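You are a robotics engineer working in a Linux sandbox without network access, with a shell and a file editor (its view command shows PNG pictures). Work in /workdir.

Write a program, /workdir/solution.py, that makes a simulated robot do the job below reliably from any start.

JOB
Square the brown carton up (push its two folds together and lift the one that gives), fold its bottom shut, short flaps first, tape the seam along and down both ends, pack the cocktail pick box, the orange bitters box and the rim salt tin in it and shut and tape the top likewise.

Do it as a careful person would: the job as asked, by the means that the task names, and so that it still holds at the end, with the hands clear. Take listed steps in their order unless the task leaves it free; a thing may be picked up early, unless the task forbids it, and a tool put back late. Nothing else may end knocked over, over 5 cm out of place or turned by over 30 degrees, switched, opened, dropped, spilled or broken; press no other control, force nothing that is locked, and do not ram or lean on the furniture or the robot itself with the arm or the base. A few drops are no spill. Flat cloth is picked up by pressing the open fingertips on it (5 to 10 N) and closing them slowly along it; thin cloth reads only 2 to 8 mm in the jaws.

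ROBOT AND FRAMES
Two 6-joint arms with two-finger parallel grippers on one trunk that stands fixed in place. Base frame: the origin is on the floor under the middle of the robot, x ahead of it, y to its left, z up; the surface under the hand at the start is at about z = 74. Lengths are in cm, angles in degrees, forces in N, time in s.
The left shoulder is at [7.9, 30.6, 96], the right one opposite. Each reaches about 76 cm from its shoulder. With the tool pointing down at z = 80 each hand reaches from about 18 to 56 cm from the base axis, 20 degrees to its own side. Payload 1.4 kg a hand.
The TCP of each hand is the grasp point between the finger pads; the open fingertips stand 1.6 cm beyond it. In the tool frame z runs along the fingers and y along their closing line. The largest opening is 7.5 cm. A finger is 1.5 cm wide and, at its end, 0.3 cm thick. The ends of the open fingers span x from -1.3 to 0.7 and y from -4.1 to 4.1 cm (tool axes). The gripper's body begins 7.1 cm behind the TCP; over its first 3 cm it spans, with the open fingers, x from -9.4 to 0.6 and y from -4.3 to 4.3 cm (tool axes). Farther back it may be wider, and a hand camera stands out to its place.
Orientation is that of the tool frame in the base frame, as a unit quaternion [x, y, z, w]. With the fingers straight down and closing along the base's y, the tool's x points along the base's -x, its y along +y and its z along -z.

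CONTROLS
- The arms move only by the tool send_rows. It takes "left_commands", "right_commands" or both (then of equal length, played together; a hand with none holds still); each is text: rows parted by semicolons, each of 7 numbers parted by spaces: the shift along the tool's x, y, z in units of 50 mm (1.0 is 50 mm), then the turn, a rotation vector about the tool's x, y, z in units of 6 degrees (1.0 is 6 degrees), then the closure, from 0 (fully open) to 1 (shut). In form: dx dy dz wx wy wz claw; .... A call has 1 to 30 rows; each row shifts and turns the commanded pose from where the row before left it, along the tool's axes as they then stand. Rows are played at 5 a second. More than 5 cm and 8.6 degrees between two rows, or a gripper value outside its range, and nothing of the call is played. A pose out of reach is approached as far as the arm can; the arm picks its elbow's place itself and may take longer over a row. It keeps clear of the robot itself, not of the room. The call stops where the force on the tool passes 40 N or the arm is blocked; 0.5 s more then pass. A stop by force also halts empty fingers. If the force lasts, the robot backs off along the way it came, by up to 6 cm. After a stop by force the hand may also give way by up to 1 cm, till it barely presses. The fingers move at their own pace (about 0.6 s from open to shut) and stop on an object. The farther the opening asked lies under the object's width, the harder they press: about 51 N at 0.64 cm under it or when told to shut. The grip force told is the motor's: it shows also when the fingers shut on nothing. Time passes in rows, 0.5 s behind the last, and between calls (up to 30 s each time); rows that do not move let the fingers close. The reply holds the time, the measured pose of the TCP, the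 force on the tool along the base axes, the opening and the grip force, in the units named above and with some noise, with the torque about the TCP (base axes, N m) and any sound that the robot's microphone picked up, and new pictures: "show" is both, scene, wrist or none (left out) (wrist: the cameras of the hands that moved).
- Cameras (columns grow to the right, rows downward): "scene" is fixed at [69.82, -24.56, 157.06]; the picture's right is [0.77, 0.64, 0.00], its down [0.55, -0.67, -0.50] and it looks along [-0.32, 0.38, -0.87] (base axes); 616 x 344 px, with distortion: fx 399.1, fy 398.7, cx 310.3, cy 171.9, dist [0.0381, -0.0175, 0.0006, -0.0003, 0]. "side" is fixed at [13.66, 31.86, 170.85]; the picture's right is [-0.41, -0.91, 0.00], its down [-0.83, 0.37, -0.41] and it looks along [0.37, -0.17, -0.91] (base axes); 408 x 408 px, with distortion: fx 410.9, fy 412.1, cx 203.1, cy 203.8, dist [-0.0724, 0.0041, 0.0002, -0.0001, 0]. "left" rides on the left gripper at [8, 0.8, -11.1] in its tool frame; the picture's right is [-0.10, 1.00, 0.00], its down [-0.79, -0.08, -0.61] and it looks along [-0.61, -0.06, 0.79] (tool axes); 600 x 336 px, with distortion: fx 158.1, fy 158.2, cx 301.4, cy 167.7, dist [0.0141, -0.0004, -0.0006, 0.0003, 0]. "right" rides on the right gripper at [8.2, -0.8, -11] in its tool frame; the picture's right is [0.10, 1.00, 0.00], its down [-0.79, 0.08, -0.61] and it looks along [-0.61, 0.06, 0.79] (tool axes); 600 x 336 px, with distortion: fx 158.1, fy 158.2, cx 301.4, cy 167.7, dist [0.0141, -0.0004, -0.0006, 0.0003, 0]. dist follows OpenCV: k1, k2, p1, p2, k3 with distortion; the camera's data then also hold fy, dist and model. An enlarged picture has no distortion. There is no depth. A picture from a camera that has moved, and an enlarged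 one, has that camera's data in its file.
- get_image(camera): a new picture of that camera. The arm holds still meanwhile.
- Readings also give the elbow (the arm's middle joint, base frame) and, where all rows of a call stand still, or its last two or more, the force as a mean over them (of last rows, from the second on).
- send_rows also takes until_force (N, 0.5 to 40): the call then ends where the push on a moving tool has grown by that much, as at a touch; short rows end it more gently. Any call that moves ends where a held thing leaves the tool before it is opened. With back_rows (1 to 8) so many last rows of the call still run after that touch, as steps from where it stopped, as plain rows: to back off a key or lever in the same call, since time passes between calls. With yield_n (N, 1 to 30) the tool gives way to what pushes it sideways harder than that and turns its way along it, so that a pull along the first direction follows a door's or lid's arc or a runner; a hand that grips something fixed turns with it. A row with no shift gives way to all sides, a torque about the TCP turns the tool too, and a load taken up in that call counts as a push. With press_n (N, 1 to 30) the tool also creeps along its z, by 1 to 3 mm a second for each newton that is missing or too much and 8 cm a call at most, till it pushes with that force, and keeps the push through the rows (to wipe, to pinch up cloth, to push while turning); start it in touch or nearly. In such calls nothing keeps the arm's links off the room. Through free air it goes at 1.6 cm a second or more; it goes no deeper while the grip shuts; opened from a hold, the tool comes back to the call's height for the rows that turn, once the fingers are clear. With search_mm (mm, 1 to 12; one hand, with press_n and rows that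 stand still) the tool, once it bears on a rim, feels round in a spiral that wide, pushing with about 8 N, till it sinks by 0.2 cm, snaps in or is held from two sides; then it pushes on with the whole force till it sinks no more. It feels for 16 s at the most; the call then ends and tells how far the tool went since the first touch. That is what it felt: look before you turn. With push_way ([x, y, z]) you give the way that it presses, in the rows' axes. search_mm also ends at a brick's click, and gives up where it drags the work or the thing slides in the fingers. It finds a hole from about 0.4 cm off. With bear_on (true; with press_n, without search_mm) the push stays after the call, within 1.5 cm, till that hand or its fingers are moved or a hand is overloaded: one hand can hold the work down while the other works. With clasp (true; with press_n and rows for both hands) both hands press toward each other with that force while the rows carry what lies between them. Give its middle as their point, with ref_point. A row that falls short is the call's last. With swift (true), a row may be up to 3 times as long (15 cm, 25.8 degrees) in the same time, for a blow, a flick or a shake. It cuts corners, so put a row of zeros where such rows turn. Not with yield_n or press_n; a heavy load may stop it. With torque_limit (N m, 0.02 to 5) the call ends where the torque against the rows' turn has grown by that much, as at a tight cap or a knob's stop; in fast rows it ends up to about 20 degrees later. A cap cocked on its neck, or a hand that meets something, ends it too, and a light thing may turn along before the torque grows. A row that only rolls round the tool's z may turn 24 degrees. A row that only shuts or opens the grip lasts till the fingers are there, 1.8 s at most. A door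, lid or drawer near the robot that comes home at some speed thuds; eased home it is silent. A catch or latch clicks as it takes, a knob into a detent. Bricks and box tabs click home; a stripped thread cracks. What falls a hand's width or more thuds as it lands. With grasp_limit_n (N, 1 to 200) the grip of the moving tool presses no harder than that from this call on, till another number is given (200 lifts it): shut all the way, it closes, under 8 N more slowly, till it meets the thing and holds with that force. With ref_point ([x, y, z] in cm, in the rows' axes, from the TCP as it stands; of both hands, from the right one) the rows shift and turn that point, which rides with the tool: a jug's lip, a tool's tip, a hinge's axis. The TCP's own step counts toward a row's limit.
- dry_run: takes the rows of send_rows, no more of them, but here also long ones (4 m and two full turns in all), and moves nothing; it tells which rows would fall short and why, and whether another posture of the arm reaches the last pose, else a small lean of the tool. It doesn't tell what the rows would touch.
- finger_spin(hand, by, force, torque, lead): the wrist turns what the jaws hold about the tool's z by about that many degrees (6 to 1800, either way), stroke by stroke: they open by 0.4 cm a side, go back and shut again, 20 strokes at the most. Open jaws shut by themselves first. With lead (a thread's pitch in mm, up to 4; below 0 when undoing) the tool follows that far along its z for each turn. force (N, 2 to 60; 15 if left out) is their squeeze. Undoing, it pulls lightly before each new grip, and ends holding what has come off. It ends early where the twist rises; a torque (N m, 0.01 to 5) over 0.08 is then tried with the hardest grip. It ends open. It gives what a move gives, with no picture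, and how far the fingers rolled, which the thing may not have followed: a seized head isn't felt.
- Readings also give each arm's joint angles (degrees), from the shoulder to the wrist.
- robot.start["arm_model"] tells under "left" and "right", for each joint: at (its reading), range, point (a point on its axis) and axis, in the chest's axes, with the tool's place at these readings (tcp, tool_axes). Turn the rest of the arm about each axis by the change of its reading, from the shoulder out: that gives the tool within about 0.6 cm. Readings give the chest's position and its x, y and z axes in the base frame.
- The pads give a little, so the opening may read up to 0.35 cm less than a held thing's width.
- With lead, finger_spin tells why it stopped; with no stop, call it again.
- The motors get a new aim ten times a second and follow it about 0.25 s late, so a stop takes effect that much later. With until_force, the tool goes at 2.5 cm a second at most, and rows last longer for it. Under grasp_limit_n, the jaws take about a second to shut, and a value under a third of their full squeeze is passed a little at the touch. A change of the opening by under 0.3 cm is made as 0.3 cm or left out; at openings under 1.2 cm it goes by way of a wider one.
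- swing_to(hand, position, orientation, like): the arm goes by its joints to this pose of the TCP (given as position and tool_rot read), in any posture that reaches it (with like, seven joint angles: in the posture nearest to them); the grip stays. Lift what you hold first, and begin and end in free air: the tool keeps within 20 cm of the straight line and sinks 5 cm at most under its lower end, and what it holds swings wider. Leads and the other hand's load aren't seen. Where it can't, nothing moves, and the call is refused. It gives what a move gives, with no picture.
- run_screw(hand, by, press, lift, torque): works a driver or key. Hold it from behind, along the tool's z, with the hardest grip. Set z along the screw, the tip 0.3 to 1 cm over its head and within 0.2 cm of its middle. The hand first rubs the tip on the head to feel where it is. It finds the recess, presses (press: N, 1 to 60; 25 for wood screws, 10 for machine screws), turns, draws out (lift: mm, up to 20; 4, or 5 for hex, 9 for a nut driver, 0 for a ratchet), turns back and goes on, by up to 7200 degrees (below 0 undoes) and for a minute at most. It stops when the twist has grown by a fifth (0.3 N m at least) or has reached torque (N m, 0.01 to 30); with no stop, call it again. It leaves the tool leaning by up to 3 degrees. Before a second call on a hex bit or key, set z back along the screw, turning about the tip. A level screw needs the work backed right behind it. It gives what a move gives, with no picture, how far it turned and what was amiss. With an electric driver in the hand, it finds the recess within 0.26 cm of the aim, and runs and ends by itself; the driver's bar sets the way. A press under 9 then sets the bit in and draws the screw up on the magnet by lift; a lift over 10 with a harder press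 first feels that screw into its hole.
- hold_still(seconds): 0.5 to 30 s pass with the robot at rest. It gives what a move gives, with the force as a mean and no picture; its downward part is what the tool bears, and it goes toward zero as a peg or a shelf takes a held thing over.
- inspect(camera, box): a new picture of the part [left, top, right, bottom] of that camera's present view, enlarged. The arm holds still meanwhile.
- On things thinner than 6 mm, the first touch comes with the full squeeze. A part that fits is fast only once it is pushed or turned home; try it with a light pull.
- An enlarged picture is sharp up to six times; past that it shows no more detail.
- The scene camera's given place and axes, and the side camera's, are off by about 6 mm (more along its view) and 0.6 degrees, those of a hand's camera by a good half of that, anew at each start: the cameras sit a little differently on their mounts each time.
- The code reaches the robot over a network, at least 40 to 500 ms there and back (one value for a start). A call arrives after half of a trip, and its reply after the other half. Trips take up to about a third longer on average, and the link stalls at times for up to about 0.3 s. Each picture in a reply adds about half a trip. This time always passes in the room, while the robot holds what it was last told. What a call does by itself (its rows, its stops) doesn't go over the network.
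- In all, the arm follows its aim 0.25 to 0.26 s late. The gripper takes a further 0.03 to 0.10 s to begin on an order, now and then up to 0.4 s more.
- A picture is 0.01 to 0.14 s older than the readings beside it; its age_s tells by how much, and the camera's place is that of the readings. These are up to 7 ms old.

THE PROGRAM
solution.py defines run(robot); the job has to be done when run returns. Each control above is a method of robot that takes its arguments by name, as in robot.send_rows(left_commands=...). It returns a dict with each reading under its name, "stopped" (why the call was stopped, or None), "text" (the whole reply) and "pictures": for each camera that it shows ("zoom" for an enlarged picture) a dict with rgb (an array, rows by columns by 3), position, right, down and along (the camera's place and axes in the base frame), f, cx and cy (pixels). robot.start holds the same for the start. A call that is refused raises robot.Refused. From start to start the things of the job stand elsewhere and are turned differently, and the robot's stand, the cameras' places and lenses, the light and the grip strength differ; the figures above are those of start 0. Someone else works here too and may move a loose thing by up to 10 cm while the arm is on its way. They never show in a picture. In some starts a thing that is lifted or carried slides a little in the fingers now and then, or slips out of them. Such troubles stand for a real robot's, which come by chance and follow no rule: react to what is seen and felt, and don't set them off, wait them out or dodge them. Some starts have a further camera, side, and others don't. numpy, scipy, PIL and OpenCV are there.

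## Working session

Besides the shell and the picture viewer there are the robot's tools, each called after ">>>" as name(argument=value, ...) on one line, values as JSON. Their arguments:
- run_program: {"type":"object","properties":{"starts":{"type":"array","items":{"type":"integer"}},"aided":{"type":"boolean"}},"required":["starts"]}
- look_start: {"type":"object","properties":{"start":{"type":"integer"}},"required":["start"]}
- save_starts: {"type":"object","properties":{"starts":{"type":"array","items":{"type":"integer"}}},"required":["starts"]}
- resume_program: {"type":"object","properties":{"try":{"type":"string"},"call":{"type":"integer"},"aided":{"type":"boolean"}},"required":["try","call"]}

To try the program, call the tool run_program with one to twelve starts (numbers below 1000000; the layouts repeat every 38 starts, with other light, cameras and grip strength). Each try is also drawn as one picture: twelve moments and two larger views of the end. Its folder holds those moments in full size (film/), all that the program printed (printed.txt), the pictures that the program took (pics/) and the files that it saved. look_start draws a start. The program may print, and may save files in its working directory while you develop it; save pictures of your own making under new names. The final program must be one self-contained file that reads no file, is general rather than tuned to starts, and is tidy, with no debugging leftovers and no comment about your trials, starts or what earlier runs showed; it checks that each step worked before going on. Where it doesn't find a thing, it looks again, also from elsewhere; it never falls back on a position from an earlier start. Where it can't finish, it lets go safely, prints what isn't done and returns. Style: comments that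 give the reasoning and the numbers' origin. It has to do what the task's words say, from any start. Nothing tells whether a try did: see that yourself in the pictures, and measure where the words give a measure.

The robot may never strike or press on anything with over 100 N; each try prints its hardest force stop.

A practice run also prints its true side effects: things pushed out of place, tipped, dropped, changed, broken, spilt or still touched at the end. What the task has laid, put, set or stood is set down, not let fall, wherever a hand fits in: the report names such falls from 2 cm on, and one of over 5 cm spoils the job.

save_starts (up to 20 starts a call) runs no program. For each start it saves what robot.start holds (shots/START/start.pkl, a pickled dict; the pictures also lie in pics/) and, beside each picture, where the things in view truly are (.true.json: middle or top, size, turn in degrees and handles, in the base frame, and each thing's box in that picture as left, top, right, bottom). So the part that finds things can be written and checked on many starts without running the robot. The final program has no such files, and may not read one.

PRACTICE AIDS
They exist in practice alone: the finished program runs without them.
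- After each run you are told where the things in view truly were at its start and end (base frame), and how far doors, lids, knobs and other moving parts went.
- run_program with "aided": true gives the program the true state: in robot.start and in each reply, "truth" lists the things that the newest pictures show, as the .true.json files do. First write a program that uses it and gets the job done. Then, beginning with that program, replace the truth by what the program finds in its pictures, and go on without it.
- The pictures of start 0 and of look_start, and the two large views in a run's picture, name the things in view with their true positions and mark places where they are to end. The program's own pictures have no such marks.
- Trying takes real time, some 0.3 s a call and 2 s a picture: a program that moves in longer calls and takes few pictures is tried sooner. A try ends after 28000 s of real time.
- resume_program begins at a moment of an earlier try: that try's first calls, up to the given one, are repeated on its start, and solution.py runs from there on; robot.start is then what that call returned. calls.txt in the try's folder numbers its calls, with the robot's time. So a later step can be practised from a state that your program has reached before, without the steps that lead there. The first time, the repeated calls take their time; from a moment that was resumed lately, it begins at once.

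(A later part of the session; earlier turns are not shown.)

```bash
cd /workdir && cat src/a_geometry.py src/c_things.py
```

```text
import functools
import itertools

import cv2
import numpy as np
from scipy.spatial.transform import Rotation

# ---------------------------------------------------------------- geometry
# Poses are 4 x 4 matrices (or stacks of them), in cm and degrees.

EX, EY, EZ = np.eye(3)
TABLE = 74.0
LEFT, RIGHT = HANDS = ("left", "right")
OTHER = {LEFT: RIGHT, RIGHT: LEFT}


def first(items):
    return items[0]


def vec(*a):
    return np.array(a, float)


def norm(v):
    return np.sqrt((np.asarray(v) ** 2).sum(-1))


def unit(v):
    return np.asarray(v) / (norm(v)[..., None] + 1e-12)


def dot(a, b):
    return (a * b).sum(-1)


def sin(d):
    return np.sin(np.radians(d))


def cos(d):
    return np.cos(np.radians(d))


def angle(y, x):
    return np.degrees(np.arctan2(y, x))


def wrap(d):
    return (d + 180) % 360 - 180


def pose(p=(0, 0, 0), r=np.eye(3)):
    t = np.zeros(np.broadcast_shapes(np.shape(p)[:-1], np.shape(r)[:-2]) + (4, 4))
    t[..., :3, :3], t[..., :3, 3], t[..., 3, 3] = r, p, 1
    return t


def shift(x, y, z):
    return pose(np.stack(np.broadcast_arrays(x, y, z), -1))


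def spin(axis, degrees):
    i, j = (axis + 1) % 3, (axis + 2) % 3
    t = np.zeros(np.shape(degrees) + (4, 4))
    t[..., axis, axis] = t[..., 3, 3] = 1
    t[..., i, i] = t[..., j, j] = cos(degrees)
    t[..., j, i] = sin(degrees)
    t[..., i, j] = -t[..., j, i]
    return t


def rx(degrees):
    return spin(0, degrees)


def ry(degrees):
    return spin(1, degrees)


def rz(degrees):
    return spin(2, degrees)


def nudge(x):
    """The pose for a shift and a rotation vector."""
    return pose(x[:3], cv2.Rodrigues(np.radians(x[3:6]))[0])


def inv(t):
    r = np.swapaxes(t[..., :3, :3], -1, -2)
    return pose(-(r @ t[..., :3, 3:])[..., 0], r)


def at(t, p):
    """Point(s) p of frame(s) t."""
    p = np.asarray(p, float)
    if p.ndim == 1:
        return t[..., :3, :3] @ p + t[..., :3, 3]
    return p @ np.swapaxes(t[..., :3, :3], -1, -2) + t[..., None, :3, 3]


def place(t):
    return t[..., :3, 3]


def heading(t, axis=0):
    return angle(t[..., 1, axis], t[..., 0, axis])


def rotvec(t):
    return Rotation.from_matrix(t[..., :3, :3]).as_rotvec(degrees=True)


def between(a, b, count):
    """count evenly spaced poses after a, the last of them b."""
    s = np.linspace(0, 1, count + 1)[1:, None]
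    r = Rotation.from_rotvec(rotvec(inv(a) @ b) * s, degrees=True).as_matrix()
    return pose(place(a) + s * (place(b) - place(a)), a[:3, :3] @ r)


def choices(*ranges):
    """Every combination of the ranges' values, as one array per range."""
    return [g.ravel() for g in np.meshgrid(*[np.array(r, float) for r in ranges], indexing="ij")]


# ---------------------------------------------------------------- the things
# A model is a list of (shape, pose). Colours are chromaticities as View computes them.

CARD, TAPE, RED = (.11, .13), (.23, .21), (.48, .02)
ORANGE, BLUE, GREEN, PAINT = (.3, .21), (-.07, -.17), (-.18, .09), (-.03, -.11)


class Shape:
    """A box, or with round_=True an upright cylinder, given by its half sizes."""

    def __init__(self, half, colour=None, round_=False):
        self.half, self.colour, self.round = vec(*half), colour, round_
        if colour is None:
            return
        if round_:
            a = np.arange(0, 360, 15)
            ring = np.stack([cos(a), sin(a), 0 * a], 1) * self.half
        else:
            ring = np.array([(1, 1, 0), (-1, 1, 0), (-1, -1, 0), (1, -1, 0)]) * self.half
        ahead, up = np.roll(ring, -1, 0), EZ * self.half
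        sides = unit(np.cross(ahead - ring, EZ))
        samples = []
        for i, (a, b, side) in enumerate(zip(ring, ahead, sides)):
            for start, end, face in ((a + up, b + up, EZ), (a - up, b - up, -EZ),
                                     (a - up, a + up, sides[i - 1])):
                count = round(norm(end - start) / .75)
                samples += [(start + (end - start) * (k + .5) / count, unit(end - start), side, face)
                            for k in range(count)]
        # Points along the edges, the edge's direction there, and the normals of its two faces.
        self.points, self.ways, self.face_a, self.face_b = np.array(samples).transpose(1, 0, 2)

    def distance(self, p):
        d = np.abs(p) - self.half
        if self.round:
            d = np.stack([norm(p[..., :2]) - self.half[0], d[..., 2]], -1)
        return norm(np.maximum(d, 0)) + np.minimum(d.max(-1), 0)

    def hit(self, eye, rays):
        """How far along each ray it is entered (inf if missed)."""
        with np.errstate(divide="ignore", invalid="ignore"):
            a, b = (-self.half - eye) / rays, (self.half - eye) / rays
            enter, leave = np.minimum(a, b), np.maximum(a, b)
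            if self.round:
                square = dot(rays[:, :2], rays[:, :2])
                middle = -(rays[:, :2] @ eye[:2]) / square
                chord = np.sqrt(middle ** 2 - (eye[:2] @ eye[:2] - self.half[0] ** 2) / square)
                enter[:, 0], leave[:, 0] = middle - chord, middle + chord
            enter, leave = enter.max(1), leave.min(1)
            return np.where((enter < leave) & (enter > 0), enter, np.inf)


def moved(t, model):
    return [(shape, t @ local) for shape, local in model]


def gaps(points, model, horizon=11):
    """How far each point is from the model; beyond the horizon that does not matter."""
    flat = points.reshape(-1, 3)
    nearest = np.full(len(flat), 99.)
    for shape, t in model:
        local = (flat - place(t)) @ t[:3, :3]
        within = np.abs(local) < shape.half + horizon
        close = np.flatnonzero(within[:, 0] & within[:, 1] & within[:, 2])
        nearest[close] = np.minimum(nearest[close], shape.distance(local[close]))
    return nearest.reshape(points.shape[:-1])


# The carton: 21 x 15 inside, card 0.35 thick. Its frame lies in its middle when it is square,
# x across, y along its length and z toward the end that is being shut. The four walls are
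# numbered counter-clockwise from the one at -x, so that the even ones are the long ones.
THICK, FLAP = .35, 7.66
HINGE = (5.05, 4.66, 5.05, 4.66)
WALLS = [Shape((THICK / 2, w, h), CARD) for w, h in zip((10.5, 7.5) * 2, HINGE)]
FLAPS = [Shape((THICK / 2, w, FLAP / 2), CARD) for w in (10.25, 7.2) * 2]
OPEN, SHUT = (0, 0, 0, 0), (90, 90, 90, 90)


def ahead_of_middle(opening):
    """How far wall 0 is shifted along the carton when that is not square."""
    return 7.5 * cos(opening) * EY


def corners(opening):
    """The inner corners, when the fold between walls 0 and 3 has opened by that angle."""
    a, b, across = vec(-7.5, 10.5, 0), vec(-7.5, -10.5, 0), 15 * vec(sin(opening), -cos(opening), 0)
    return np.array([a, b, b + across, a + across]) + ahead_of_middle(opening)


def wall_frame(i, opening=90):
    """In the middle of wall i, with x pointing into the carton."""
    ends = corners(opening)
    along = ends[(i + 1) % 4] - ends[i]
    return pose(ends[i] + along / 2) @ rz(angle(along[0], -along[1])) @ shift(-THICK / 2, 0, 0)


def flap_frame(i, fold, opening=90):
    """In the middle of upper flap i's hinge, with z toward its free edge."""
    return wall_frame(i, opening) @ shift(0, 0, HINGE[i]) @ ry(fold)


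def carton_model(opening=90, upper=OPEN, lower=OPEN):
    """Four walls, four upper flaps, four lower flaps."""
    walls = [wall_frame(i, opening) for i in range(4)]
    model = list(zip(WALLS, walls))
    for sign, folds in ((1, upper), (-1, lower)):
        model += [(FLAPS[i], walls[i] @ pose(sign * HINGE[i] * EZ) @ ry(sign * folds[i]) @ pose(sign * FLAP / 2 * EZ))
                  for i in range(4)]
    return model


LYING = shift(0, 0, 7.5 + THICK) @ ry(-90)  # from the table under wall 0 to the carton's frame

# The tape gun as it lies on its side: x toward its nose, y toward the side of its blade.
ROLLER, ROLLER_RADIUS, HANDLE_Y = vec(14.05, -5.2, 0), 1.2, -1.7
GUN = [(Shape((6, 1.05, 1.4), RED), shift(-9.3, HANDLE_Y, 0)),
       (Shape((3.7, 3.7, .05), RED, True), shift(3.3, .75, 2.45)),
       (Shape((5.5, 5.5, 2.6), round_=True), shift(3.3, .75, -.25)),
       (Shape((ROLLER_RADIUS, ROLLER_RADIUS, 2.7), round_=True), pose(ROLLER)),
       (Shape((4, 1.9, 2.7)), shift(9.7, -2.1, 0) @ rz(-35))]
CARTON, TAPE_GUN, GUN_BOARD, GIFT_BOARD, LEAFLET = "carton", "tape gun", "tape gun board", "gift board", "leaflet"
PICKS, BITTERS, SALT = GOODS = ("cocktail pick box", "orange bitters box", "rim salt tin")
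BOARD = .9
MODELS = {
    TAPE_GUN: GUN,
    GUN_BOARD: [(Shape((17, 8, BOARD / 2), CARD), pose())],
    GIFT_BOARD: [(Shape((8, 14, BOARD / 2), CARD), pose())],
    LEAFLET: [(Shape((.5, 22, 14.1)), shift(9.65 + 4.4 * side, 0, 13.2) @ ry(-20 * side)) for side in (-1, 1)],
    PICKS: [(Shape((6, 2.25, 1.1), BLUE), pose())],
    BITTERS: [(Shape((5.5, 2, 2), ORANGE), pose())],
    SALT: [(Shape((2.7, 2.7, 1.85), round_=True), pose()), (Shape((2.72, 2.72, 1.35), GREEN, True), shift(0, 0, -.55)),
           (Shape((2.35, 2.35, .05), GREEN, True), shift(0, 0, 1.85))],
}
BALLS = {
    TAPE_GUN: np.array([(3.3 + 3 * cos(a), .75 + 3 * sin(a), -.2, 2.9) for a in range(0, 360, 45)]
                       + beads((-14, HANDLE_Y, 0, 1.7), (-4, HANDLE_Y, 0, 1.7), 4) + [(9.5, -2, 0, 2.7), (13, -4.3, 0, 2.5)]),
    PICKS: np.array([(x, y, 0, 1.3) for x in np.linspace(-4.8, 4.8, 5) for y in (-1.1, 1.1)]),
    BITTERS: np.array(beads((-3.6, 0, 0, 2.2), (3.6, 0, 0, 2.2), 4)),
    SALT: np.array([(cos(a), sin(a), 0, 2) for a in range(0, 360, 90)]),
}
WIDTHS = {TAPE_GUN: 2.2, PICKS: 4.5, BITTERS: 4, SALT: 5.5}
RESTS = {TAPE_GUN: 2.9, PICKS: 1.1, BITTERS: 2, SALT: 1.9}  # height of a thing's middle over its base
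TURNS = {TAPE_GUN: range(0, 360, 10), PICKS: range(0, 180, 12), BITTERS: range(0, 180, 12), SALT: [0]}
# The beam that carries the arms and the mast on it.
TRUNK = [(Shape((12, 43, 3)), shift(4, 0, 82.4)), (Shape((6, 6, 45), round_=True), shift(-4.5, 0, 130))]
SHOULDER = {hand: [(Shape((5.3, 5.3, 9), round_=True), pose(MOUNT[hand] - EZ))] for hand in HANDS}
TABLE_TOP = [(Shape((150, 150, 10)), shift(0, 0, TABLE - 10))]
CEILING = [(Shape((150, 150, 10)), shift(0, 0, 150))]  # lamps hang above 140 cm
FLAT = moved(LYING, carton_model(2))


def beyond(direction, distance):
    """All that lies farther than the distance in that direction, as a part of a model."""
    return Shape((50, 200, 100)), rz(direction) @ shift(distance + 50, 0, 100)
```

```bash
cd /workdir && cat src/g_bench.py src/e_paths.py
```

```text
# ---------------------------------------------------------------- the workbench

# Drawn back over their shoulders, the arms hide little of the table.
PARKED = vec(-8, -25, 112, 62, 0, 0)
# The room that a ball likes to have: little at a fingertip, whose place is known best.
ROOM = np.concatenate([np.full((PART_OF < 4).sum(), 2.), np.clip(.3 + .1 * norm(HAND[:, :3] - TIP), 0, 1.5)])
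STEPS = np.s_
ENOUGH = .2  # the least share of the room and the leeway it likes with which a move is made
FAIR = .45  # with this share, no better place for the work is looked for


def aligned_to(x, z):
    """The turn that takes a tool's x and z to these directions."""
    return pose(r=np.column_stack([x, np.cross(z, x), z]))


DOWN = aligned_to(-EX, -EZ)


def table_of(steps):
    """A list over steps of poses over options, as one table [option, step]."""
    return np.stack(np.broadcast_arrays(*steps), -3).reshape(-1, len(steps), 4, 4)


class Stroke:
    """The ways in which a hand might do its part of a step, in the frame of the thing it works on.

    tools[option, step] are the hand's poses, and for each step there is the thing's model, the
    jaws' opening and the force that the point touch exerts. So many balls of each finger as
    touching says may meet the thing and the table. liking ranks options that all have room.
    grasps numbers the options by how the hand holds the thing. With slack, the hand may come that much nearer.
    """

    def __init__(self, tools, scenes, widths=0., forces=(0, 0, 0), touch=TIP, touching=2, liking=0., cargo=NOTHING,
                 grasps=0, slack=0.):
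        options, steps = tools.shape[:2]
        self.widths, self.forces = np.zeros(steps) + widths, np.zeros((steps, 3)) + forces
        self.scenes, self.touch, self.cargo = scenes, touch, cargo
        self.shy = np.ones(len(RADII) + len(cargo), bool)
        self.shy[len(RADII):] = False
        for finger in (6, 7):
            self.shy[np.flatnonzero(PART_OF == finger)[:touching]] = False
        mine = np.flatnonzero(PART_OF >= 4)
        merit = np.ones(options)
        for step in np.random.default_rng(0).permutation(steps):
            left = merit > ENOUGH
            room = gaps(at(tools[left, step], hand_balls(self.widths[step])), scenes[step]) - HAND[:, 3] + slack
            through = room.min(1) < -.8  # more than the balls stand out from the real finger
            merit[left] = np.minimum(merit[left], (room / ROOM[mine])[:, self.shy[mine]].min(1)) * ~through
        keep = merit > ENOUGH
        self.tools, self.merit, self.liking = tools[keep], merit[keep], (np.zeros(options) + liking)[keep]
        self.grasps = (np.zeros(options, int) + grasps)[keep]


class Plan:
    """One option of a stroke, for one arm, with the thing in the given frame (or frames, step by step)."""

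    def __init__(self, hand, stroke, option, frames, merit, balls):
        self.hand, self.stroke, self.tools, self.merit = hand, stroke, stroke.tools[option], merit
        self.frames, self.grasp = np.broadcast_to(frames, self.tools.shape), stroke.grasps[option]
        self.liking, self.balls, self.radii = stroke.liking[option], balls, np.append(RADII, stroke.cargo[:, 3])


def liked(result):
    merit, plans = result
    return merit + sum(plan.liking for plan in plans)


def best_pair(plans, others):
    """The best two plans, for different hands, that can be played together, and their merit."""
    best = -1, -1, ()
    if plans and others:
        balls = np.array([other.balls for other in others], np.float32)
        merits, likings = np.array([(other.merit, other.liking) for other in others]).T
        for plan in plans:
            hopeful = np.flatnonzero(np.minimum(plan.merit, merits) + plan.liking + likings > best[0] + .02)
            if len(hopeful):
                apart = gap_between(np.float32(plan.balls), plan.radii, balls[hopeful], others[0].radii).min(1)
                merit = np.minimum(np.minimum(plan.merit, merits[hopeful]), (apart - 1) / 2.5)
                score = np.where(merit > ENOUGH, merit + plan.liking + likings[hopeful], -1)
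                if score.max() > best[0]:
                    best = score.max(), merit[score.argmax()], (plan, others[hopeful[score.argmax()]])
    return best[1:]


class Bench:
    """What stands where, and how the hands move among it."""

    def __init__(self, rig):
        self.rig, self.random = rig, np.random.default_rng(0)
        self.poses, self.models, self.walls, self.off_table = {}, dict(MODELS), [], []
        self.cargo, self.held, self.packed = {hand: NOTHING for hand in HANDS}, {}, {}
        self.folds = dict(opening=2, upper=OPEN, lower=OPEN)

    def solids(self, *left_out):
        return [part for name, t in self.poses.items() if name not in left_out for part in moved(t, self.models[name])]

    def body(self, hand):
        return Body(self.rig.arms[hand], self.rig.opening(hand), self.cargo[hand])

    def plans(self, hand, stroke, frames, things=(CARTON,), most=120):
        """The stroke's options that the arm can follow, best first. The things are those it works with."""
        arm = self.rig.arms[hand]
        frames = np.broadcast_to(frames, stroke.tools.shape[1:])
        some = np.unique(np.linspace(0, len(frames) - 1, 6).round().astype(int))
        options = np.arange(len(stroke.tools))
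        for step in some[[0, -1]]:
            options = options[arm.leeway(arm.joints(frames[step] @ stroke.tools[options, step])) > 8 * ENOUGH]
        q = arm.joints(frames @ stroke.tools[options])
        merit = np.minimum(stroke.merit[options], arm.leeway(q).min(1) / 8)
        merit[(np.abs(np.diff(q, axis=1)) > 40).any((1, 2))] = 0
        picks = np.argsort(-merit - stroke.liking[options] - .3 * self.random.random(len(q)))
        picks = picks[merit[picks] > ENOUGH][:most]
        if not len(picks):
            return []
        q, options = q[picks], options[picks]
        forces = (frames[:, :3, :3] @ stroke.forces[..., None])[..., 0]
        led = q + arm.torques(q, [(6, stroke.touch, forces)]) * (SOFTNESS + arm.flex)
        body = Body(arm, stroke.widths[some], stroke.cargo)
        balls = body.balls(q[:, some])
        room = gaps(balls, self.solids(*things) + self.walls + CEILING)
        room[..., stroke.shy] = np.minimum(room, balls[..., 2] - TABLE)[..., stroke.shy]
        for i in {0, len(some) // 2, len(some) - 1}:
            thing = moved(frames[some[i]], stroke.scenes[some[i]])
            room[:, i, body.part < 4] = np.minimum(room[:, i, body.part < 4], gaps(balls[:, i, body.part < 4], thing))
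        room = (room - body.radii) / np.append(ROOM, np.ones(len(stroke.cargo)))
        merit = np.minimum.reduce([merit[picks], (arm.leeway(led).min(1) + 3) / 8, room[..., body.part > 0].min((1, 2)),
                                   own_gap(body, balls).min(1) / 2.5])
        return [Plan(hand, stroke, options[i], frames, merit[i], balls[i])
                for i in np.argsort(-merit - stroke.liking[options]) if merit[i] > ENOUGH]

    def room(self, hand):
        """The function that tells how much room the arm has in a posture."""
        body, other = self.body(hand), self.body(OTHER[hand])
        there, solids = other.balls(self.rig.aim[OTHER[hand]]), self.solids() + self.walls + TABLE_TOP + CEILING

        def room(q):
            balls = body.balls(q)
            return np.minimum.reduce([(gaps(balls, solids) - body.radii)[..., body.part > 0].min(-1), own_gap(body, balls) + 1,
                                      gap_between(balls, body.radii, there, other.radii)])
        return room

    def go(self, hand, goal, speed=22., wanted=3.):
        if np.abs(goal - self.rig.aim[hand]).max() < .05:
            return
        path = route(self.rig.aim[hand], goal, self.room(hand), wanted, self.random)
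        if path is None:
            raise Trouble(f"the {hand} arm finds no free way")
        self.rig.move({hand: np.repeat(path[1:], 2, 0)}, speed)  # a row's pause at each bend

    def grip(self, widths, **options):
        widths = {hand: width for hand, width in widths.items() if abs(width - self.rig.width[hand]) > .01}
        if widths:
            self.rig.move({hand: [self.rig.aim[hand]] for hand in widths}, widths=widths, rest=4, **options)

    def postures(self, plan):
        return self.rig.arms[plan.hand].joints(plan.frames @ plan.tools)

    def lag(self, plan):
        """How far the hand's working point is from where the plan ends."""
        touch = plan.stroke.touch
        return norm(at(self.rig.tool(plan.hand), touch) - at(plan.frames[-1] @ plan.tools[-1], touch))

    def stand_by(self, hand, plan=None):
        """Draw the arm back, out of the plan's way, with its camera toward the carton as far as may be."""
        toward = angle(*(place(self.poses[CARTON]) - MOUNT[hand])[1::-1])
        lean, turn = choices((0, 25, 45), np.arange(0, 130, 10) * (1 if hand == LEFT else -1))
        q = PARKED + np.outer(toward - PARKED[0] + turn, (1, 0, 0, 0, 0, 0)) + np.outer(lean, (0, 1, -.5, 0, 0, 0))
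        q = q[self.rig.arms[hand].leeway(q) > 5]
        body, room = self.body(hand), self.room(hand)(q)
        if plan:
            room = np.minimum(room, gap_between(body.balls(q)[:, None], body.radii, plan.balls, plan.radii).min(1) / 2)
        self.go(hand, q[np.minimum(room, 3.5).argmax()])

    def clear_way(self, plan):
        other = self.body(OTHER[plan.hand])
        if gap_between(plan.balls, plan.radii, other.balls(self.rig.aim[other.arm.hand]), other.radii).min() < 5:
            self.stand_by(other.arm.hand, plan)

    def ready(self, *plans):
        """Bring the hands to the beginnings of their plans, and an idle hand out of the way."""
        self.grip({plan.hand: plan.stroke.widths[0] for plan in plans if plan.stroke.widths[0] < self.rig.width[plan.hand]})
        self.clear_way(plans[0])
        for plan in plans:
            self.go(plan.hand, self.postures(plan)[0])
        self.grip({plan.hand: plan.stroke.widths[0] for plan in plans})

    def play(self, plans, part=STEPS[1:], speed=5., **options):
        """Play that part of the plans' steps."""
        forces = {plan: (plan.frames[:, :3, :3] @ plan.stroke.forces[..., None])[part, :, 0] for plan in plans}
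        self.rig.move({plan.hand: self.postures(plan)[part] for plan in plans}, speed,
                      {plan.hand: [(plan.stroke.touch, forces[plan])] for plan in plans},
                      {plan.hand: plan.stroke.widths[part] for plan in plans}, **options)


# ---------------------------------------------------------------- paths

class Trouble(Exception):
    """A step cannot be done or has not worked."""


def gap_between(a, radii_a, b, radii_b):
    square = dot(a, a)[..., :, None] + dot(b, b)[..., None, :] - 2 * a @ np.swapaxes(b, -1, -2)
    return (np.sqrt(np.abs(square)) - radii_a[:, None] - radii_b).min((-1, -2))


def own_gap(body, balls):
    """The room between an arm's far end and the trunk, the other shoulder, its own upper arm and its forearm."""
    def part(inner, outer):
        mine = (body.part >= inner) & (body.part <= outer)
        return balls[..., mine, :], body.radii[mine]

    far, radii = part(2, 8)
    return np.minimum.reduce([(gaps(far, TRUNK + SHOULDER[OTHER[body.arm.hand]]) - radii).min(-1) - .4, gap_between(*part(0, 1), *part(3, 8)) - 1.6,
                              gap_between(*part(2, 2), *part(5, 8)) + 1.5])


def stride(a, b, degrees=2.):
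    return np.linspace(a, b, 2 + int(np.abs((b - a) * (1, 1, 1, .6, .6, .5)).max() / degrees))


def route(start, goal, room, wanted, random):
    """A list of postures from start to goal along which room(q) keeps up to what is wanted.

    Two random trees are grown toward each other, and the path is then shortened.
    """
    ends = np.array([start, goal])
    at_ends = np.minimum(room(ends), wanted) - .15

    def free(a, b):
        """The part of the straight way from a to b that is free. Near a tight end, less room will do."""
        q = stride(a, b)
        need = np.minimum(wanted, (at_ends + .08 * np.maximum(norm(q[:, None] - ends) - 4, 0)).min(1))
        blocked = np.flatnonzero(room(q) < need)
        return (q[max(blocked[0] - 2, 0)], False) if len(blocked) else (b, True)

    def grow(tree, target):
        branch = min(tree, key=lambda branch: norm(branch[-1] - target))
        reached, arrived = free(branch[-1], target)
        if arrived or norm(reached - branch[-1]) > 3:
            tree.append(branch + [reached])
        return arrived

    trees = [[start]], [[goal]]
    for turn in range(500):
        mine, other = trees[::-1] if turn % 2 else trees
        if turn:
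            near = mine[random.integers(len(mine))][-1]
            grow(mine, np.clip(near + random.normal(0, 25, 6) - (0, 10, 10, 0, 0, 0), LOW + 9, HIGH - 9))
        if grow(other, mine[-1][-1]):
            break
    else:
        return None
    path = trees[0][-1] + trees[1][-1][-2::-1]
    for _ in range(40 * (len(path) > 2)):
        if len(path) > 2:
            i, j = sorted(random.choice(len(path) - 1, 2, replace=False))
            a, b = [path[k] + random.random() * (path[k + 1] - path[k]) for k in (i, j)]
            if free(path[i], path[j + 1])[1]:
                path[i + 1:j + 1] = []
            elif free(a, b)[1]:
                path[i + 1:j + 1] = [a, b]
    return path
```

```bash
cd /workdir && cat src/b_arms.py src/f_rig.py src/i_carton.py
```

```text
# ---------------------------------------------------------------- the arms
# Link lengths and ranges are those of robot.start["arm_model"]. The joints are: azimuth,
# shoulder, elbow, wrist pitch, wrist swing and roll. A posture q holds their true angles.

MOUNT = {LEFT: vec(6, 30, 96), RIGHT: vec(6, -30, 96)}
LOW = vec(-148, -88, 25, -88, -88, -118)
HIGH = vec(148, 118, 175, 88, 88, 118)
LINKS = [(shift(0, 0, 0), 2, 1), (shift(2, 0, 0), 1, 1), (shift(0, 0, 26.4), 1, 1),
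         (shift(-6, 0, 24.5), 1, 1), (shift(0, 0, 7.4), 0, -1), (shift(0, 0, 0), 2, 1)]
TOOL = shift(4.4, 0, 16.63)
TIP, WIDE = vec(0, 0, 1.6), 7.5
WEIGHTS = [(1, (0, 0, 13), 12.7), (2, (-6, 0, 12), 9.8), (3, (-3, 0, 5), 7.8), (5, (0, 0, 6), 8.8)]
SOFTNESS = np.degrees(1 / vec(260, 260, 260, 12, 12, 10))  # degrees that a motor gives per N m

# What the motors' readings leave out, as usual value and spread: the joints' zeros, their
# flex per N m, the arm's seat on the trunk and the camera's on the hand.
FAULTS, FAULT_SPREADS = np.array(
    [(0, 1), (0, 1), (0, 1), (0, 3), (0, 2), (0, 5)]
    + [(.03, .001), (.035, .03), (.02, .03), (.45, .25), (.9, .3), (.5, .001)]
    + [(0, .6), (0, .4), (-.35, .3), (0, .5), (-1.2, .5), (0, .001)]
    + [(0, .3)] * 3 + [(0, .35)] * 3).T


class Arm:
    """The kinematics of one arm with its faults; without them, as the robot believes it to be."""

    def __init__(self, hand, faults=0 * FAULTS):
        self.hand, self.faults = hand, faults
        self.zeros, self.flex, seat, camera = np.split(faults, (6, 12, 18))
        self.base, self.camera_seat = pose(MOUNT[hand]) @ nudge(seat), nudge(camera)

    def links(self, q):
        """The frames of the six links and the tool."""
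        t, frames = self.base, []
        for i, (step, axis, sign) in enumerate(LINKS):
            t = t @ step @ spin(axis, sign * q[..., i])
            frames.append(t)
        return frames + [t @ TOOL]

    def tool(self, q):
        return self.links(q)[-1]

    def joints(self, t):
        """Closed-form inverse of tool. Beyond reach, the elbow leaves its range."""
        t = inv(self.base) @ t
        x, z, wrist = t[..., :3, 0], t[..., :3, 2], at(t, -place(TOOL))
        azimuth = angle(wrist[..., 1], wrist[..., 0])
        out = np.stack([cos(azimuth), sin(azimuth), 0 * azimuth], -1)
        pitch = wrap(angle(dot(z, out), z[..., 2]) - 130) + 130
        swing = np.degrees(np.arcsin(np.clip(dot(z, np.cross(EZ, out)), -1, 1)))
        unrolled = cos(pitch)[..., None] * out - sin(pitch)[..., None] * EZ
        roll = angle(dot(np.cross(unrolled, x), z), dot(unrolled, x))
        r, h = dot(wrist, out) - 2 - 7.4 * sin(pitch), wrist[..., 2] - 7.4 * cos(pitch)
        upper, fore = 26.4, np.hypot(6, 24.5)
        c = (r * r + h * h - upper ** 2 - fore ** 2) / (2 * upper * fore)
        bend = np.degrees(np.arccos(np.clip(c, -1, 1)))
        shoulder = angle(r, h) - angle(fore * sin(bend), upper + fore * cos(bend))
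        elbow = bend + angle(6, 24.5)
        return np.stack([azimuth, shoulder, elbow - 200 * np.maximum(c - 1, 0),
                         pitch - shoulder - elbow, swing, roll], -1)

    def leeway(self, q):
        """Degrees to the nearest end of a joint's range."""
        return np.minimum(q - self.zeros - LOW, HIGH + self.zeros - q).min(-1)

    def torques(self, q, loads):
        """The joints' torques for exerting these (link, point on it, force) loads."""
        frames, torque = self.links(q), 0 * q
        axes = np.stack([sign * f[..., :3, axis] for f, (_, axis, sign) in zip(frames, LINKS)], -2)
        pivots = np.stack([place(f) for f in frames[:6]], -2)
        for link, point, force in loads:
            lever = at(frames[link], point)[..., None, :] - pivots
            torque = torque + dot(axes, np.cross(lever, force[..., None, :])) / 100 * (np.arange(6) <= link)
        return torque

    def misreading(self, q):
        """True angles less read ones, for an empty hand."""
        weights = [(link, point, weight * EZ) for link, point, weight in WEIGHTS]
        return self.zeros - self.flex * self.torques(q, weights)


def beads(a, b, count):
    return list(np.linspace(a, b, count))


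# The arm as balls (x, y, z, radius) in the frames of its links, measured from pictures.
ARM_BALLS = [np.array(balls) for balls in (
    [(0, 0, -7, 3.8), (1, 0, -1, 4.8)],
    beads((0, 0, 6, 3.4), (0, 0, 21, 3.4), 5) + [(0, 0, 26.4, 4.8)],
    [(-4.5, 0, 3, 4.6)] + beads((-6, 0, 8, 3.3), (-6, 0, 20, 3.3), 4) + [(-6, 0, 24.5, 4.5)],
    [(-3.5, 0, 3.5, 3.6), (-6.8, 0, 7.4, 3.7)])]
# In the tool's frame: the wrist, the gripper's body with its camera, and one finger from its
# tip to its heel, with y counted from its inner face.
WRIST = [(-4.4, 0, -16.6, 3.6), (-4.4, 0, -12.6, 3.6)]
PALM = ([(x, y, -8.4, 1.9) for x in (-7.8, -4.4, -1) for y in (-2.9, 0, 2.9)]
        + beads((1.5, 0, -11.5, 1), (5.5, 0, -11.5, 1), 3) + [(8.6, 0, -11.8, 1.9)])
FINGER = np.array([(0, .15, 1.2, .45), (-.3, .3, .2, .6), (-.3, .5, -1.2, .85), (-1.7, .5, -1, .8),
                   (-.5, .9, -3, 1.1), (-3.4, 1, -2.6, 1.2), (-.9, 1.4, -5.3, 1.5),
                   (-4.4, 1.4, -4.6, 1.6), (-6.4, 1.2, -3.9, 1.3), (-8.4, 1.2, -4.5, 1.3)])
PARTS = ARM_BALLS + [WRIST, PALM, FINGER, FINGER * (1, -1, 1, 1)]
PART_OF = np.repeat(range(len(PARTS)), [len(part) for part in PARTS])
RADII, HAND = np.concatenate(PARTS)[:, 3], np.concatenate(PARTS[4:])
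NOTHING = np.zeros((0, 4))


def hand_balls(width):
    side = (1. * (PART_OF == 6) - (PART_OF == 7))[PART_OF >= 4]
    return HAND[:, :3] + np.multiply.outer(width, side)[..., None] / 2 * EY


class Body:
    """An arm with its jaws at some width and, as balls in the tool's frame, what it carries."""

    def __init__(self, arm, width=0., cargo=NOTHING):
        self.arm, self.hand, self.cargo = arm, hand_balls(width), cargo[:, :3]
        self.radii = np.concatenate([RADII, cargo[:, 3]])
        self.part = np.concatenate([PART_OF, np.full(len(cargo), 8)])

    def balls(self, q):
        frames = self.arm.links(q)
        return np.concatenate([at(frame, balls[:, :3]) for frame, balls in zip(frames, ARM_BALLS)]
                              + [at(frames[6], self.hand), at(frames[6], self.cargo)], -2)


# ---------------------------------------------------------------- the robot

class Blocked(Trouble):
    """A move was cut short."""


class Rig:
    """The robot, commanded by true postures and by the forces that its hands are to exert."""

    def __init__(self, robot):
        self.robot, self.reply, self.heard = robot, robot.start, ""
        self.arms = {hand: Arm(hand, FAULTS) for hand in HANDS}
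        self.seats = {camera: np.zeros(6) for camera in ("scene", "side") if camera in robot.start["pictures"]}
        self.width = {hand: WIDE for hand in HANDS}
        self.command, self.aim, self.borne = {}, {}, {hand: [] for hand in HANDS}
        self.take_up()

    def read(self, hand):
        """The motors' angles."""
        turn = Rotation.from_quat(self.reply[hand + "_tool_rot"]).as_matrix()
        return Arm(hand).joints(pose(self.reply[hand + "_position"], turn))

    def posture(self, hand):
        return self.read(hand) + self.arms[hand].misreading(self.read(hand))

    def tool(self, hand):
        return self.arms[hand].tool(self.posture(hand))

    def opening(self, hand):
        return self.reply[hand + "_width"]

    def take_up(self, hands=HANDS):
        """After a stop, the robot's commanded pose is where the hand is."""
        for hand in hands:
            self.command[hand], self.aim[hand] = self.read(hand), self.posture(hand)

    def recalibrate(self, faults, seats):
        self.arms, self.seats = {hand: Arm(hand, faults[hand]) for hand in HANDS}, seats
        self.aim = {hand: self.posture(hand) for hand in HANDS}

    def view(self, camera, reply=None):
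        picture = (reply or self.robot.get_image(camera=camera))["pictures"][camera]
        stance = {hand: (self.read(hand), self.opening(hand)) for hand in HANDS}
        return View(camera, picture, stance).settle(self.arms, self.seats)

    def move(self, paths, speed=8., loads=None, widths=None, rest=1, **options):
        """Take the hands through their postures in step, at up to speed cm/s, then rest for some rows.

        loads gives a hand's (point on the tool, force) pairs, and widths its opening; forces and
        openings may differ from posture to posture. The soft joints are led by what they will give.
        """
        commands, openings, effort = {}, {}, 0
        for hand, q in paths.items():
            arm, q = self.arms[hand], np.array(q)
            torques = arm.torques(q, [(6, *load) for load in (loads or {}).get(hand, []) + self.borne[hand]])
            motors = q - arm.misreading(q) + torques * (SOFTNESS + arm.flex)
            commands[hand] = np.vstack([self.command[hand], np.clip(motors, LOW + 1, HIGH - 1)])
            openings[hand] = np.append(self.width[hand], np.zeros(len(q)) + (widths or {}).get(hand, self.width[hand]))
            # A degree at the shoulder moves the hand by about 0.6 cm, one at the wrist by about 0.3 cm.
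            swing = np.abs(np.diff(commands[hand], axis=0))
            travel = norm(np.diff(place(arm.tool(commands[hand])), axis=0))
            effort = np.maximum(effort, np.maximum(travel, norm(swing * (.6, .6, .45, .35, .35, .3))))
            self.aim[hand], self.width[hand] = q[-1], openings[hand][-1]
        counts = np.ceil(effort * 5 / speed + 1e-6).astype(int)
        times = np.concatenate([[0]] + [k + np.arange(1, n + 1) / n for k, n in enumerate(counts)] + [[len(counts)] * rest])
        rows = {}
        for hand, motors in commands.items():
            table = np.column_stack([np.interp(times, np.arange(len(motors)), c) for c in (*motors.T, openings[hand])])
            tools = Arm(hand).tool(table[:, :6])
            steps = inv(tools[:-1]) @ tools[1:]
            rows[hand] = np.column_stack([place(steps) / 5, rotvec(steps) / 6, np.clip(1 - table[1:, 6] / WIDE, 0, 1)])
            self.command[hand] = motors[-1]
        self.play(rows, options)

    def play(self, rows, options):
        rows = halved(rows)
        for done in range(0, max(map(len, rows.values())), 30):
            text = {hand + "_commands": ";".join(" ".join(f"{v:.6f}" for v in row) for row in table[done:done + 30])
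                    for hand, table in rows.items()}
            self.reply = self.robot.send_rows(**text, **options)
            self.heard += str(self.reply.get("heard", ""))
            reasons = [value for key, value in self.reply.items() if value and (key == "stopped" or "out of reach" in key)]
            if reasons:
                self.take_up(rows)
                raise Blocked(str(reasons[0]))


def halved(rows):
    """The rows, with each that is longer than the robot allows (5 cm, 8.6 degrees) cut in two."""
    long = np.any([(norm(table[:, :3]) > .98) | (norm(table[:, 3:6]) > 1.4) for table in rows.values()], 0)
    if not long.any():
        return rows
    result = {}
    for hand, table in rows.items():
        table = np.repeat(np.where(long[:, None], table * ([.5] * 6 + [1]), table), 1 + long, 0)
        second = np.cumsum(1 + long)[long] - 1
        table[second, :3] = Rotation.from_rotvec(-6 * table[second, 3:6], degrees=True).apply(table[second, :3])
        result[hand] = table
    return halved(result)


# ---------------------------------------------------------------- keeping track of the carton

def set_carton(bench, frame=None, **folds):
    """Note where the carton is and how it is folded (the arguments of carton_model)."""
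    bench.folds.update(folds)
    bench.models[CARTON] = carton_model(**bench.folds)
    if frame is not None:
        bench.poses[CARTON] = frame


def pictures(bench):
    return [bench.rig.view(camera) for camera in (*bench.rig.seats, *HANDS)]


def look(bench, flaps=(), skew=1., alternatives=()):
    """Find the carton anew, with the angles of these upper flaps; skew is the doubt about its squareness.

    The alternatives are other ways in which it may stand or be folded.
    """
    views, others = pictures(bench), bench.solids(CARTON)
    spread = [2, 2, 8, skew] + [10 if i in flaps else .01 for i in range(4)]

    def fitted(frame, opening, upper, lower):
        x, share, count = fit(lambda x: moved(slid(frame, x), carton_model(opening + x[3], upper + x[4:], lower)),
                              spread, views, others)
        return share * (count > 40), slid(frame, x), dict(opening=opening + x[3], upper=upper + x[4:], lower=lower)

    states = [{"frame": bench.poses[CARTON], **bench.folds, **change} for change in ({}, *alternatives)]
    results = [fitted(**state) for state in states]
    for state in states:
        if max(map(first, results)) < .55:
            frame = state.pop("frame")
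            level = pose(r=frame[:3, :3])
            results += [fitted(guess @ level, **state) for guess in
                        guesses(moved(level, carton_model(**state)), views, place(frame), 22, range(-88, 89, 8), others)]
    share, frame, folds = max(results, key=first)
    note('look', share, len(results), (place(frame) - place(bench.poses[CARTON]))[:2], folds['opening'], folds['upper'][list(flaps)], cerr(frame, folds['opening']))
    if share < .35:
        raise Trouble("the carton does not look as it should")
    set_carton(bench, frame, **folds)
    return views


def lowest(frames, points):
    return at(frames, points)[..., 2].min(-1)


def resting(bench, frame):
    return shift(0, 0, TABLE - lowest(frame, edge_points(bench.models[CARTON]))) @ frame


def spots(bench, frame, turns):
    """Places where the carton, level as in this frame and turned by the turns, stands free; the nearest first."""
    x, y, turn = choices(range(20, 63, 3), range(-45, 46, 3), turns)
    frames = shift(x, y, frame[2, 3]) @ rz(turn) @ pose(r=frame[:3, :3])
    frames = frames[np.argsort(norm(place(frames) - place(frame)) + np.abs(wrap(turn)) / 8)]
    frames = frames[steady(bench, frames)]
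    return frames[carton_room(bench, frames) > 2]


def steady(bench, frames):
    return gaps(at(frames, edge_points(bench.models[CARTON][:4])[::4]), bench.off_table).min(-1) > 0


def carton_room(bench, frames):
    return gaps(at(frames, edge_points(bench.models[CARTON])[::5]), bench.solids(CARTON) + bench.walls + TRUNK).min(-1)


def best_of(candidates, judges, good=.85):
    """The candidate whose worst merit is highest, or the first that is good, and that merit."""
    best, judges = (None, ENOUGH), list(judges)
    for candidate in candidates:
        worst = 1
        for judge in judges:
            worst = min(worst, judge(candidate))
            if worst <= best[1]:
                judges.insert(0, judges.pop(judges.index(judge)))  # it is likely to turn down the next one too
                break
        else:
            best = candidate, worst
            if worst >= good:
                break
    return best


def best_plan(bench, stroke, frames, hands=HANDS, **options):
    """The merit of the best plan for either hand, and that plan, in a tuple."""
    plans = [plan for hand in hands for plan in bench.plans(hand, stroke, frames, **options)[:1]]
    best = max(plans, key=lambda plan: plan.merit + plan.liking, default=None)
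    return (best.merit, (best,)) if best else (-1, ())


def both_plans(bench, strokes, frames, most=60):
    """The merit of the best plans for the left and the right hand's stroke, and those plans."""
    right = bench.plans(RIGHT, strokes[1], frames, most=most)
    return best_pair(right and bench.plans(LEFT, strokes[0], frames, most=most), right)


def begin(bench, planner, what, **doubts):
    """Bring the hands to the carton, and see that it has stayed put meanwhile. Returns their plans."""
    for _ in range(4):
        frame = bench.poses[CARTON]
        merit, plans = planner(frame)
        if not plans:
            raise Trouble(f"the hands cannot get at the carton to {what}")
        note(what, merit, [plan.hand for plan in plans])
        bench.ready(*plans)
        look(bench, **doubts)
        change = bench.poses[CARTON] @ inv(frame)
        if max(norm(place(change @ t) - place(t)) for _, t in moved(frame, bench.models[CARTON])) < 1.2:
            for plan in plans:
                plan.frames = change @ plan.frames
            return plans
    raise Trouble("the carton does not stay put")


# ---------------------------------------------------------------- carrying the carton

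def tips_at(x, y, z, turn):
    """The tool, turned so, with the fingertips at that point."""
    return shift(x, y, z) @ turn @ pose(-TIP)


def pinch(bench, wall, point, scenes):
    """Shut fingertips press a wall, level with the point. With no flap folded, more than 4 N shears the carton."""
    around, tilt, flip = choices(range(0, 360, 15), (38, 50, 65, 80), (0, 180))
    turn = rx(around) @ ry(-tilt) @ rz(90 + flip) @ DOWN
    off, frame = np.array([2.5] + 10 * [.35] + [2.5]), wall_frame(wall, bench.folds["opening"])
    _, y, z = point @ frame[:3, :3]
    return Stroke(table_of([frame @ tips_at(-gap, y, z, turn) for gap in off]), scenes,
                  forces=np.outer((4.5 + 3 * len(bench.packed)) * (off < 1), frame[:3, 0]))


def carrier(bench, turn=0):
    """The planner for carrying the carton between both hands from one frame to another.

    It is pinched toward the side that is to be on top, so that its own weight swings it by
    that turn about its length.
    """
    model, level = bench.models[CARTON], bench.poses[CARTON] @ ry(turn)
    # The fingertips' friction stops the swing some degrees short.
    point, points = (level @ ry(turn / 15))[2, :3] * (4.5, 0, 3.1), edge_points(model)
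    swings = pose(point) @ ry(-turn * np.linspace(1.4, -.6, 12).clip(0, 1)) @ pose(-point)
    walls = [wall for wall in range(4) if wall % 2 or not turn and abs(level[2, 2]) > .5]
    pinches = {wall: pinch(bench, wall, point, [moved(swing, model) for swing in swings]) for wall in walls}

    def plan(start, goal):
        held = start @ inv(swings[0])
        way = np.concatenate([[held], between(held, goal, 7)])
        for height in (1.2, 7):
            lifted = shift(0, 0, np.maximum.accumulate(TABLE + height - lowest(way @ swings[2:-2], points))) @ way
            if carton_room(bench, lifted @ swings[2:-2]).min() > min(1, carton_room(bench, start) - .1):
                frames = np.concatenate([[held, held], lifted, [shift(0, 0, -.15) @ goal] * 2])
                return max([both_plans(bench, (pinches[wall], pinches[(wall + 2) % 4]), frames) for wall in walls], key=first)
        return -1, ()
    return plan


def carry(bench, planner):
    plans = begin(bench, planner, "carry it")
    bench.play(plans, STEPS[:2], speed=4)
    bench.play(plans, STEPS[2:-2], speed=8)
    note(ctruth())
    bench.play(plans, STEPS[-2:-1], speed=4)
    bench.play(plans, STEPS[-1:], speed=4)
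    start, goal = bench.poses[CARTON], resting(bench, plans[0].frames[-1])
    set_carton(bench, goal)
    look(bench, skew=5, alternatives=[dict(frame=frame) for frame in (start, *resting(bench, goal @ ry(vec(90, -90))))])


def position(bench, planning):
    """Unless a step can be done where the carton is, carry it to where it can. planning(bench) is its planner.

    Where the wrists cannot turn the carton that far in one go, it is set down on the way.
    """
    for _ in range(5):
        frame, planner, carrying = bench.poses[CARTON], planning(bench), carrier(bench)
        if (merit := planner(frame)[0]) > FAIR:
            break
        goal, better = best_of(spots(bench, frame, range(-90, 91, 10)),
                               [lambda goal: planner(goal)[0], lambda goal: carrying(goal, goal)[0] + .2], .7)
        note('position', merit, better, goal is not None and (place(goal)[:2], round(heading(goal, 1) - 90), round(heading(frame, 1) - 90)))
        if goal is None or better < merit + .1:
            break
        stops = [goal, *spots(bench, goal, range(-60, 61, 15))[:400]]
        stop, _ = best_of(stops, [lambda stop: carrying(frame, stop)[0]], FAIR)
        if stop is None:
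            break
        carry(bench, lambda start: carrying(start, stop))
    return planning(bench)


def tipping(bench):
    """The planner for a quarter turn about the carton's length that raises the end which is to be shut."""
    carriers = {turn: carrier(bench, turn) for turn in (90, -90)
                if (bench.poses[CARTON] @ ry(turn) - bench.poses[CARTON])[2, 2] > .5}

    def plan(frame):
        goals = [(carrying, resting(bench, frame @ ry(turn))) for turn, carrying in carriers.items()]
        return max([carrying(frame, goal) for carrying, goal in goals if steady(bench, goal)], key=first, default=(-1, ()))
    return plan


def stand_up(bench):
    while bench.poses[CARTON][2, 2] < .5:
        carry(bench, position(bench, tipping))
```

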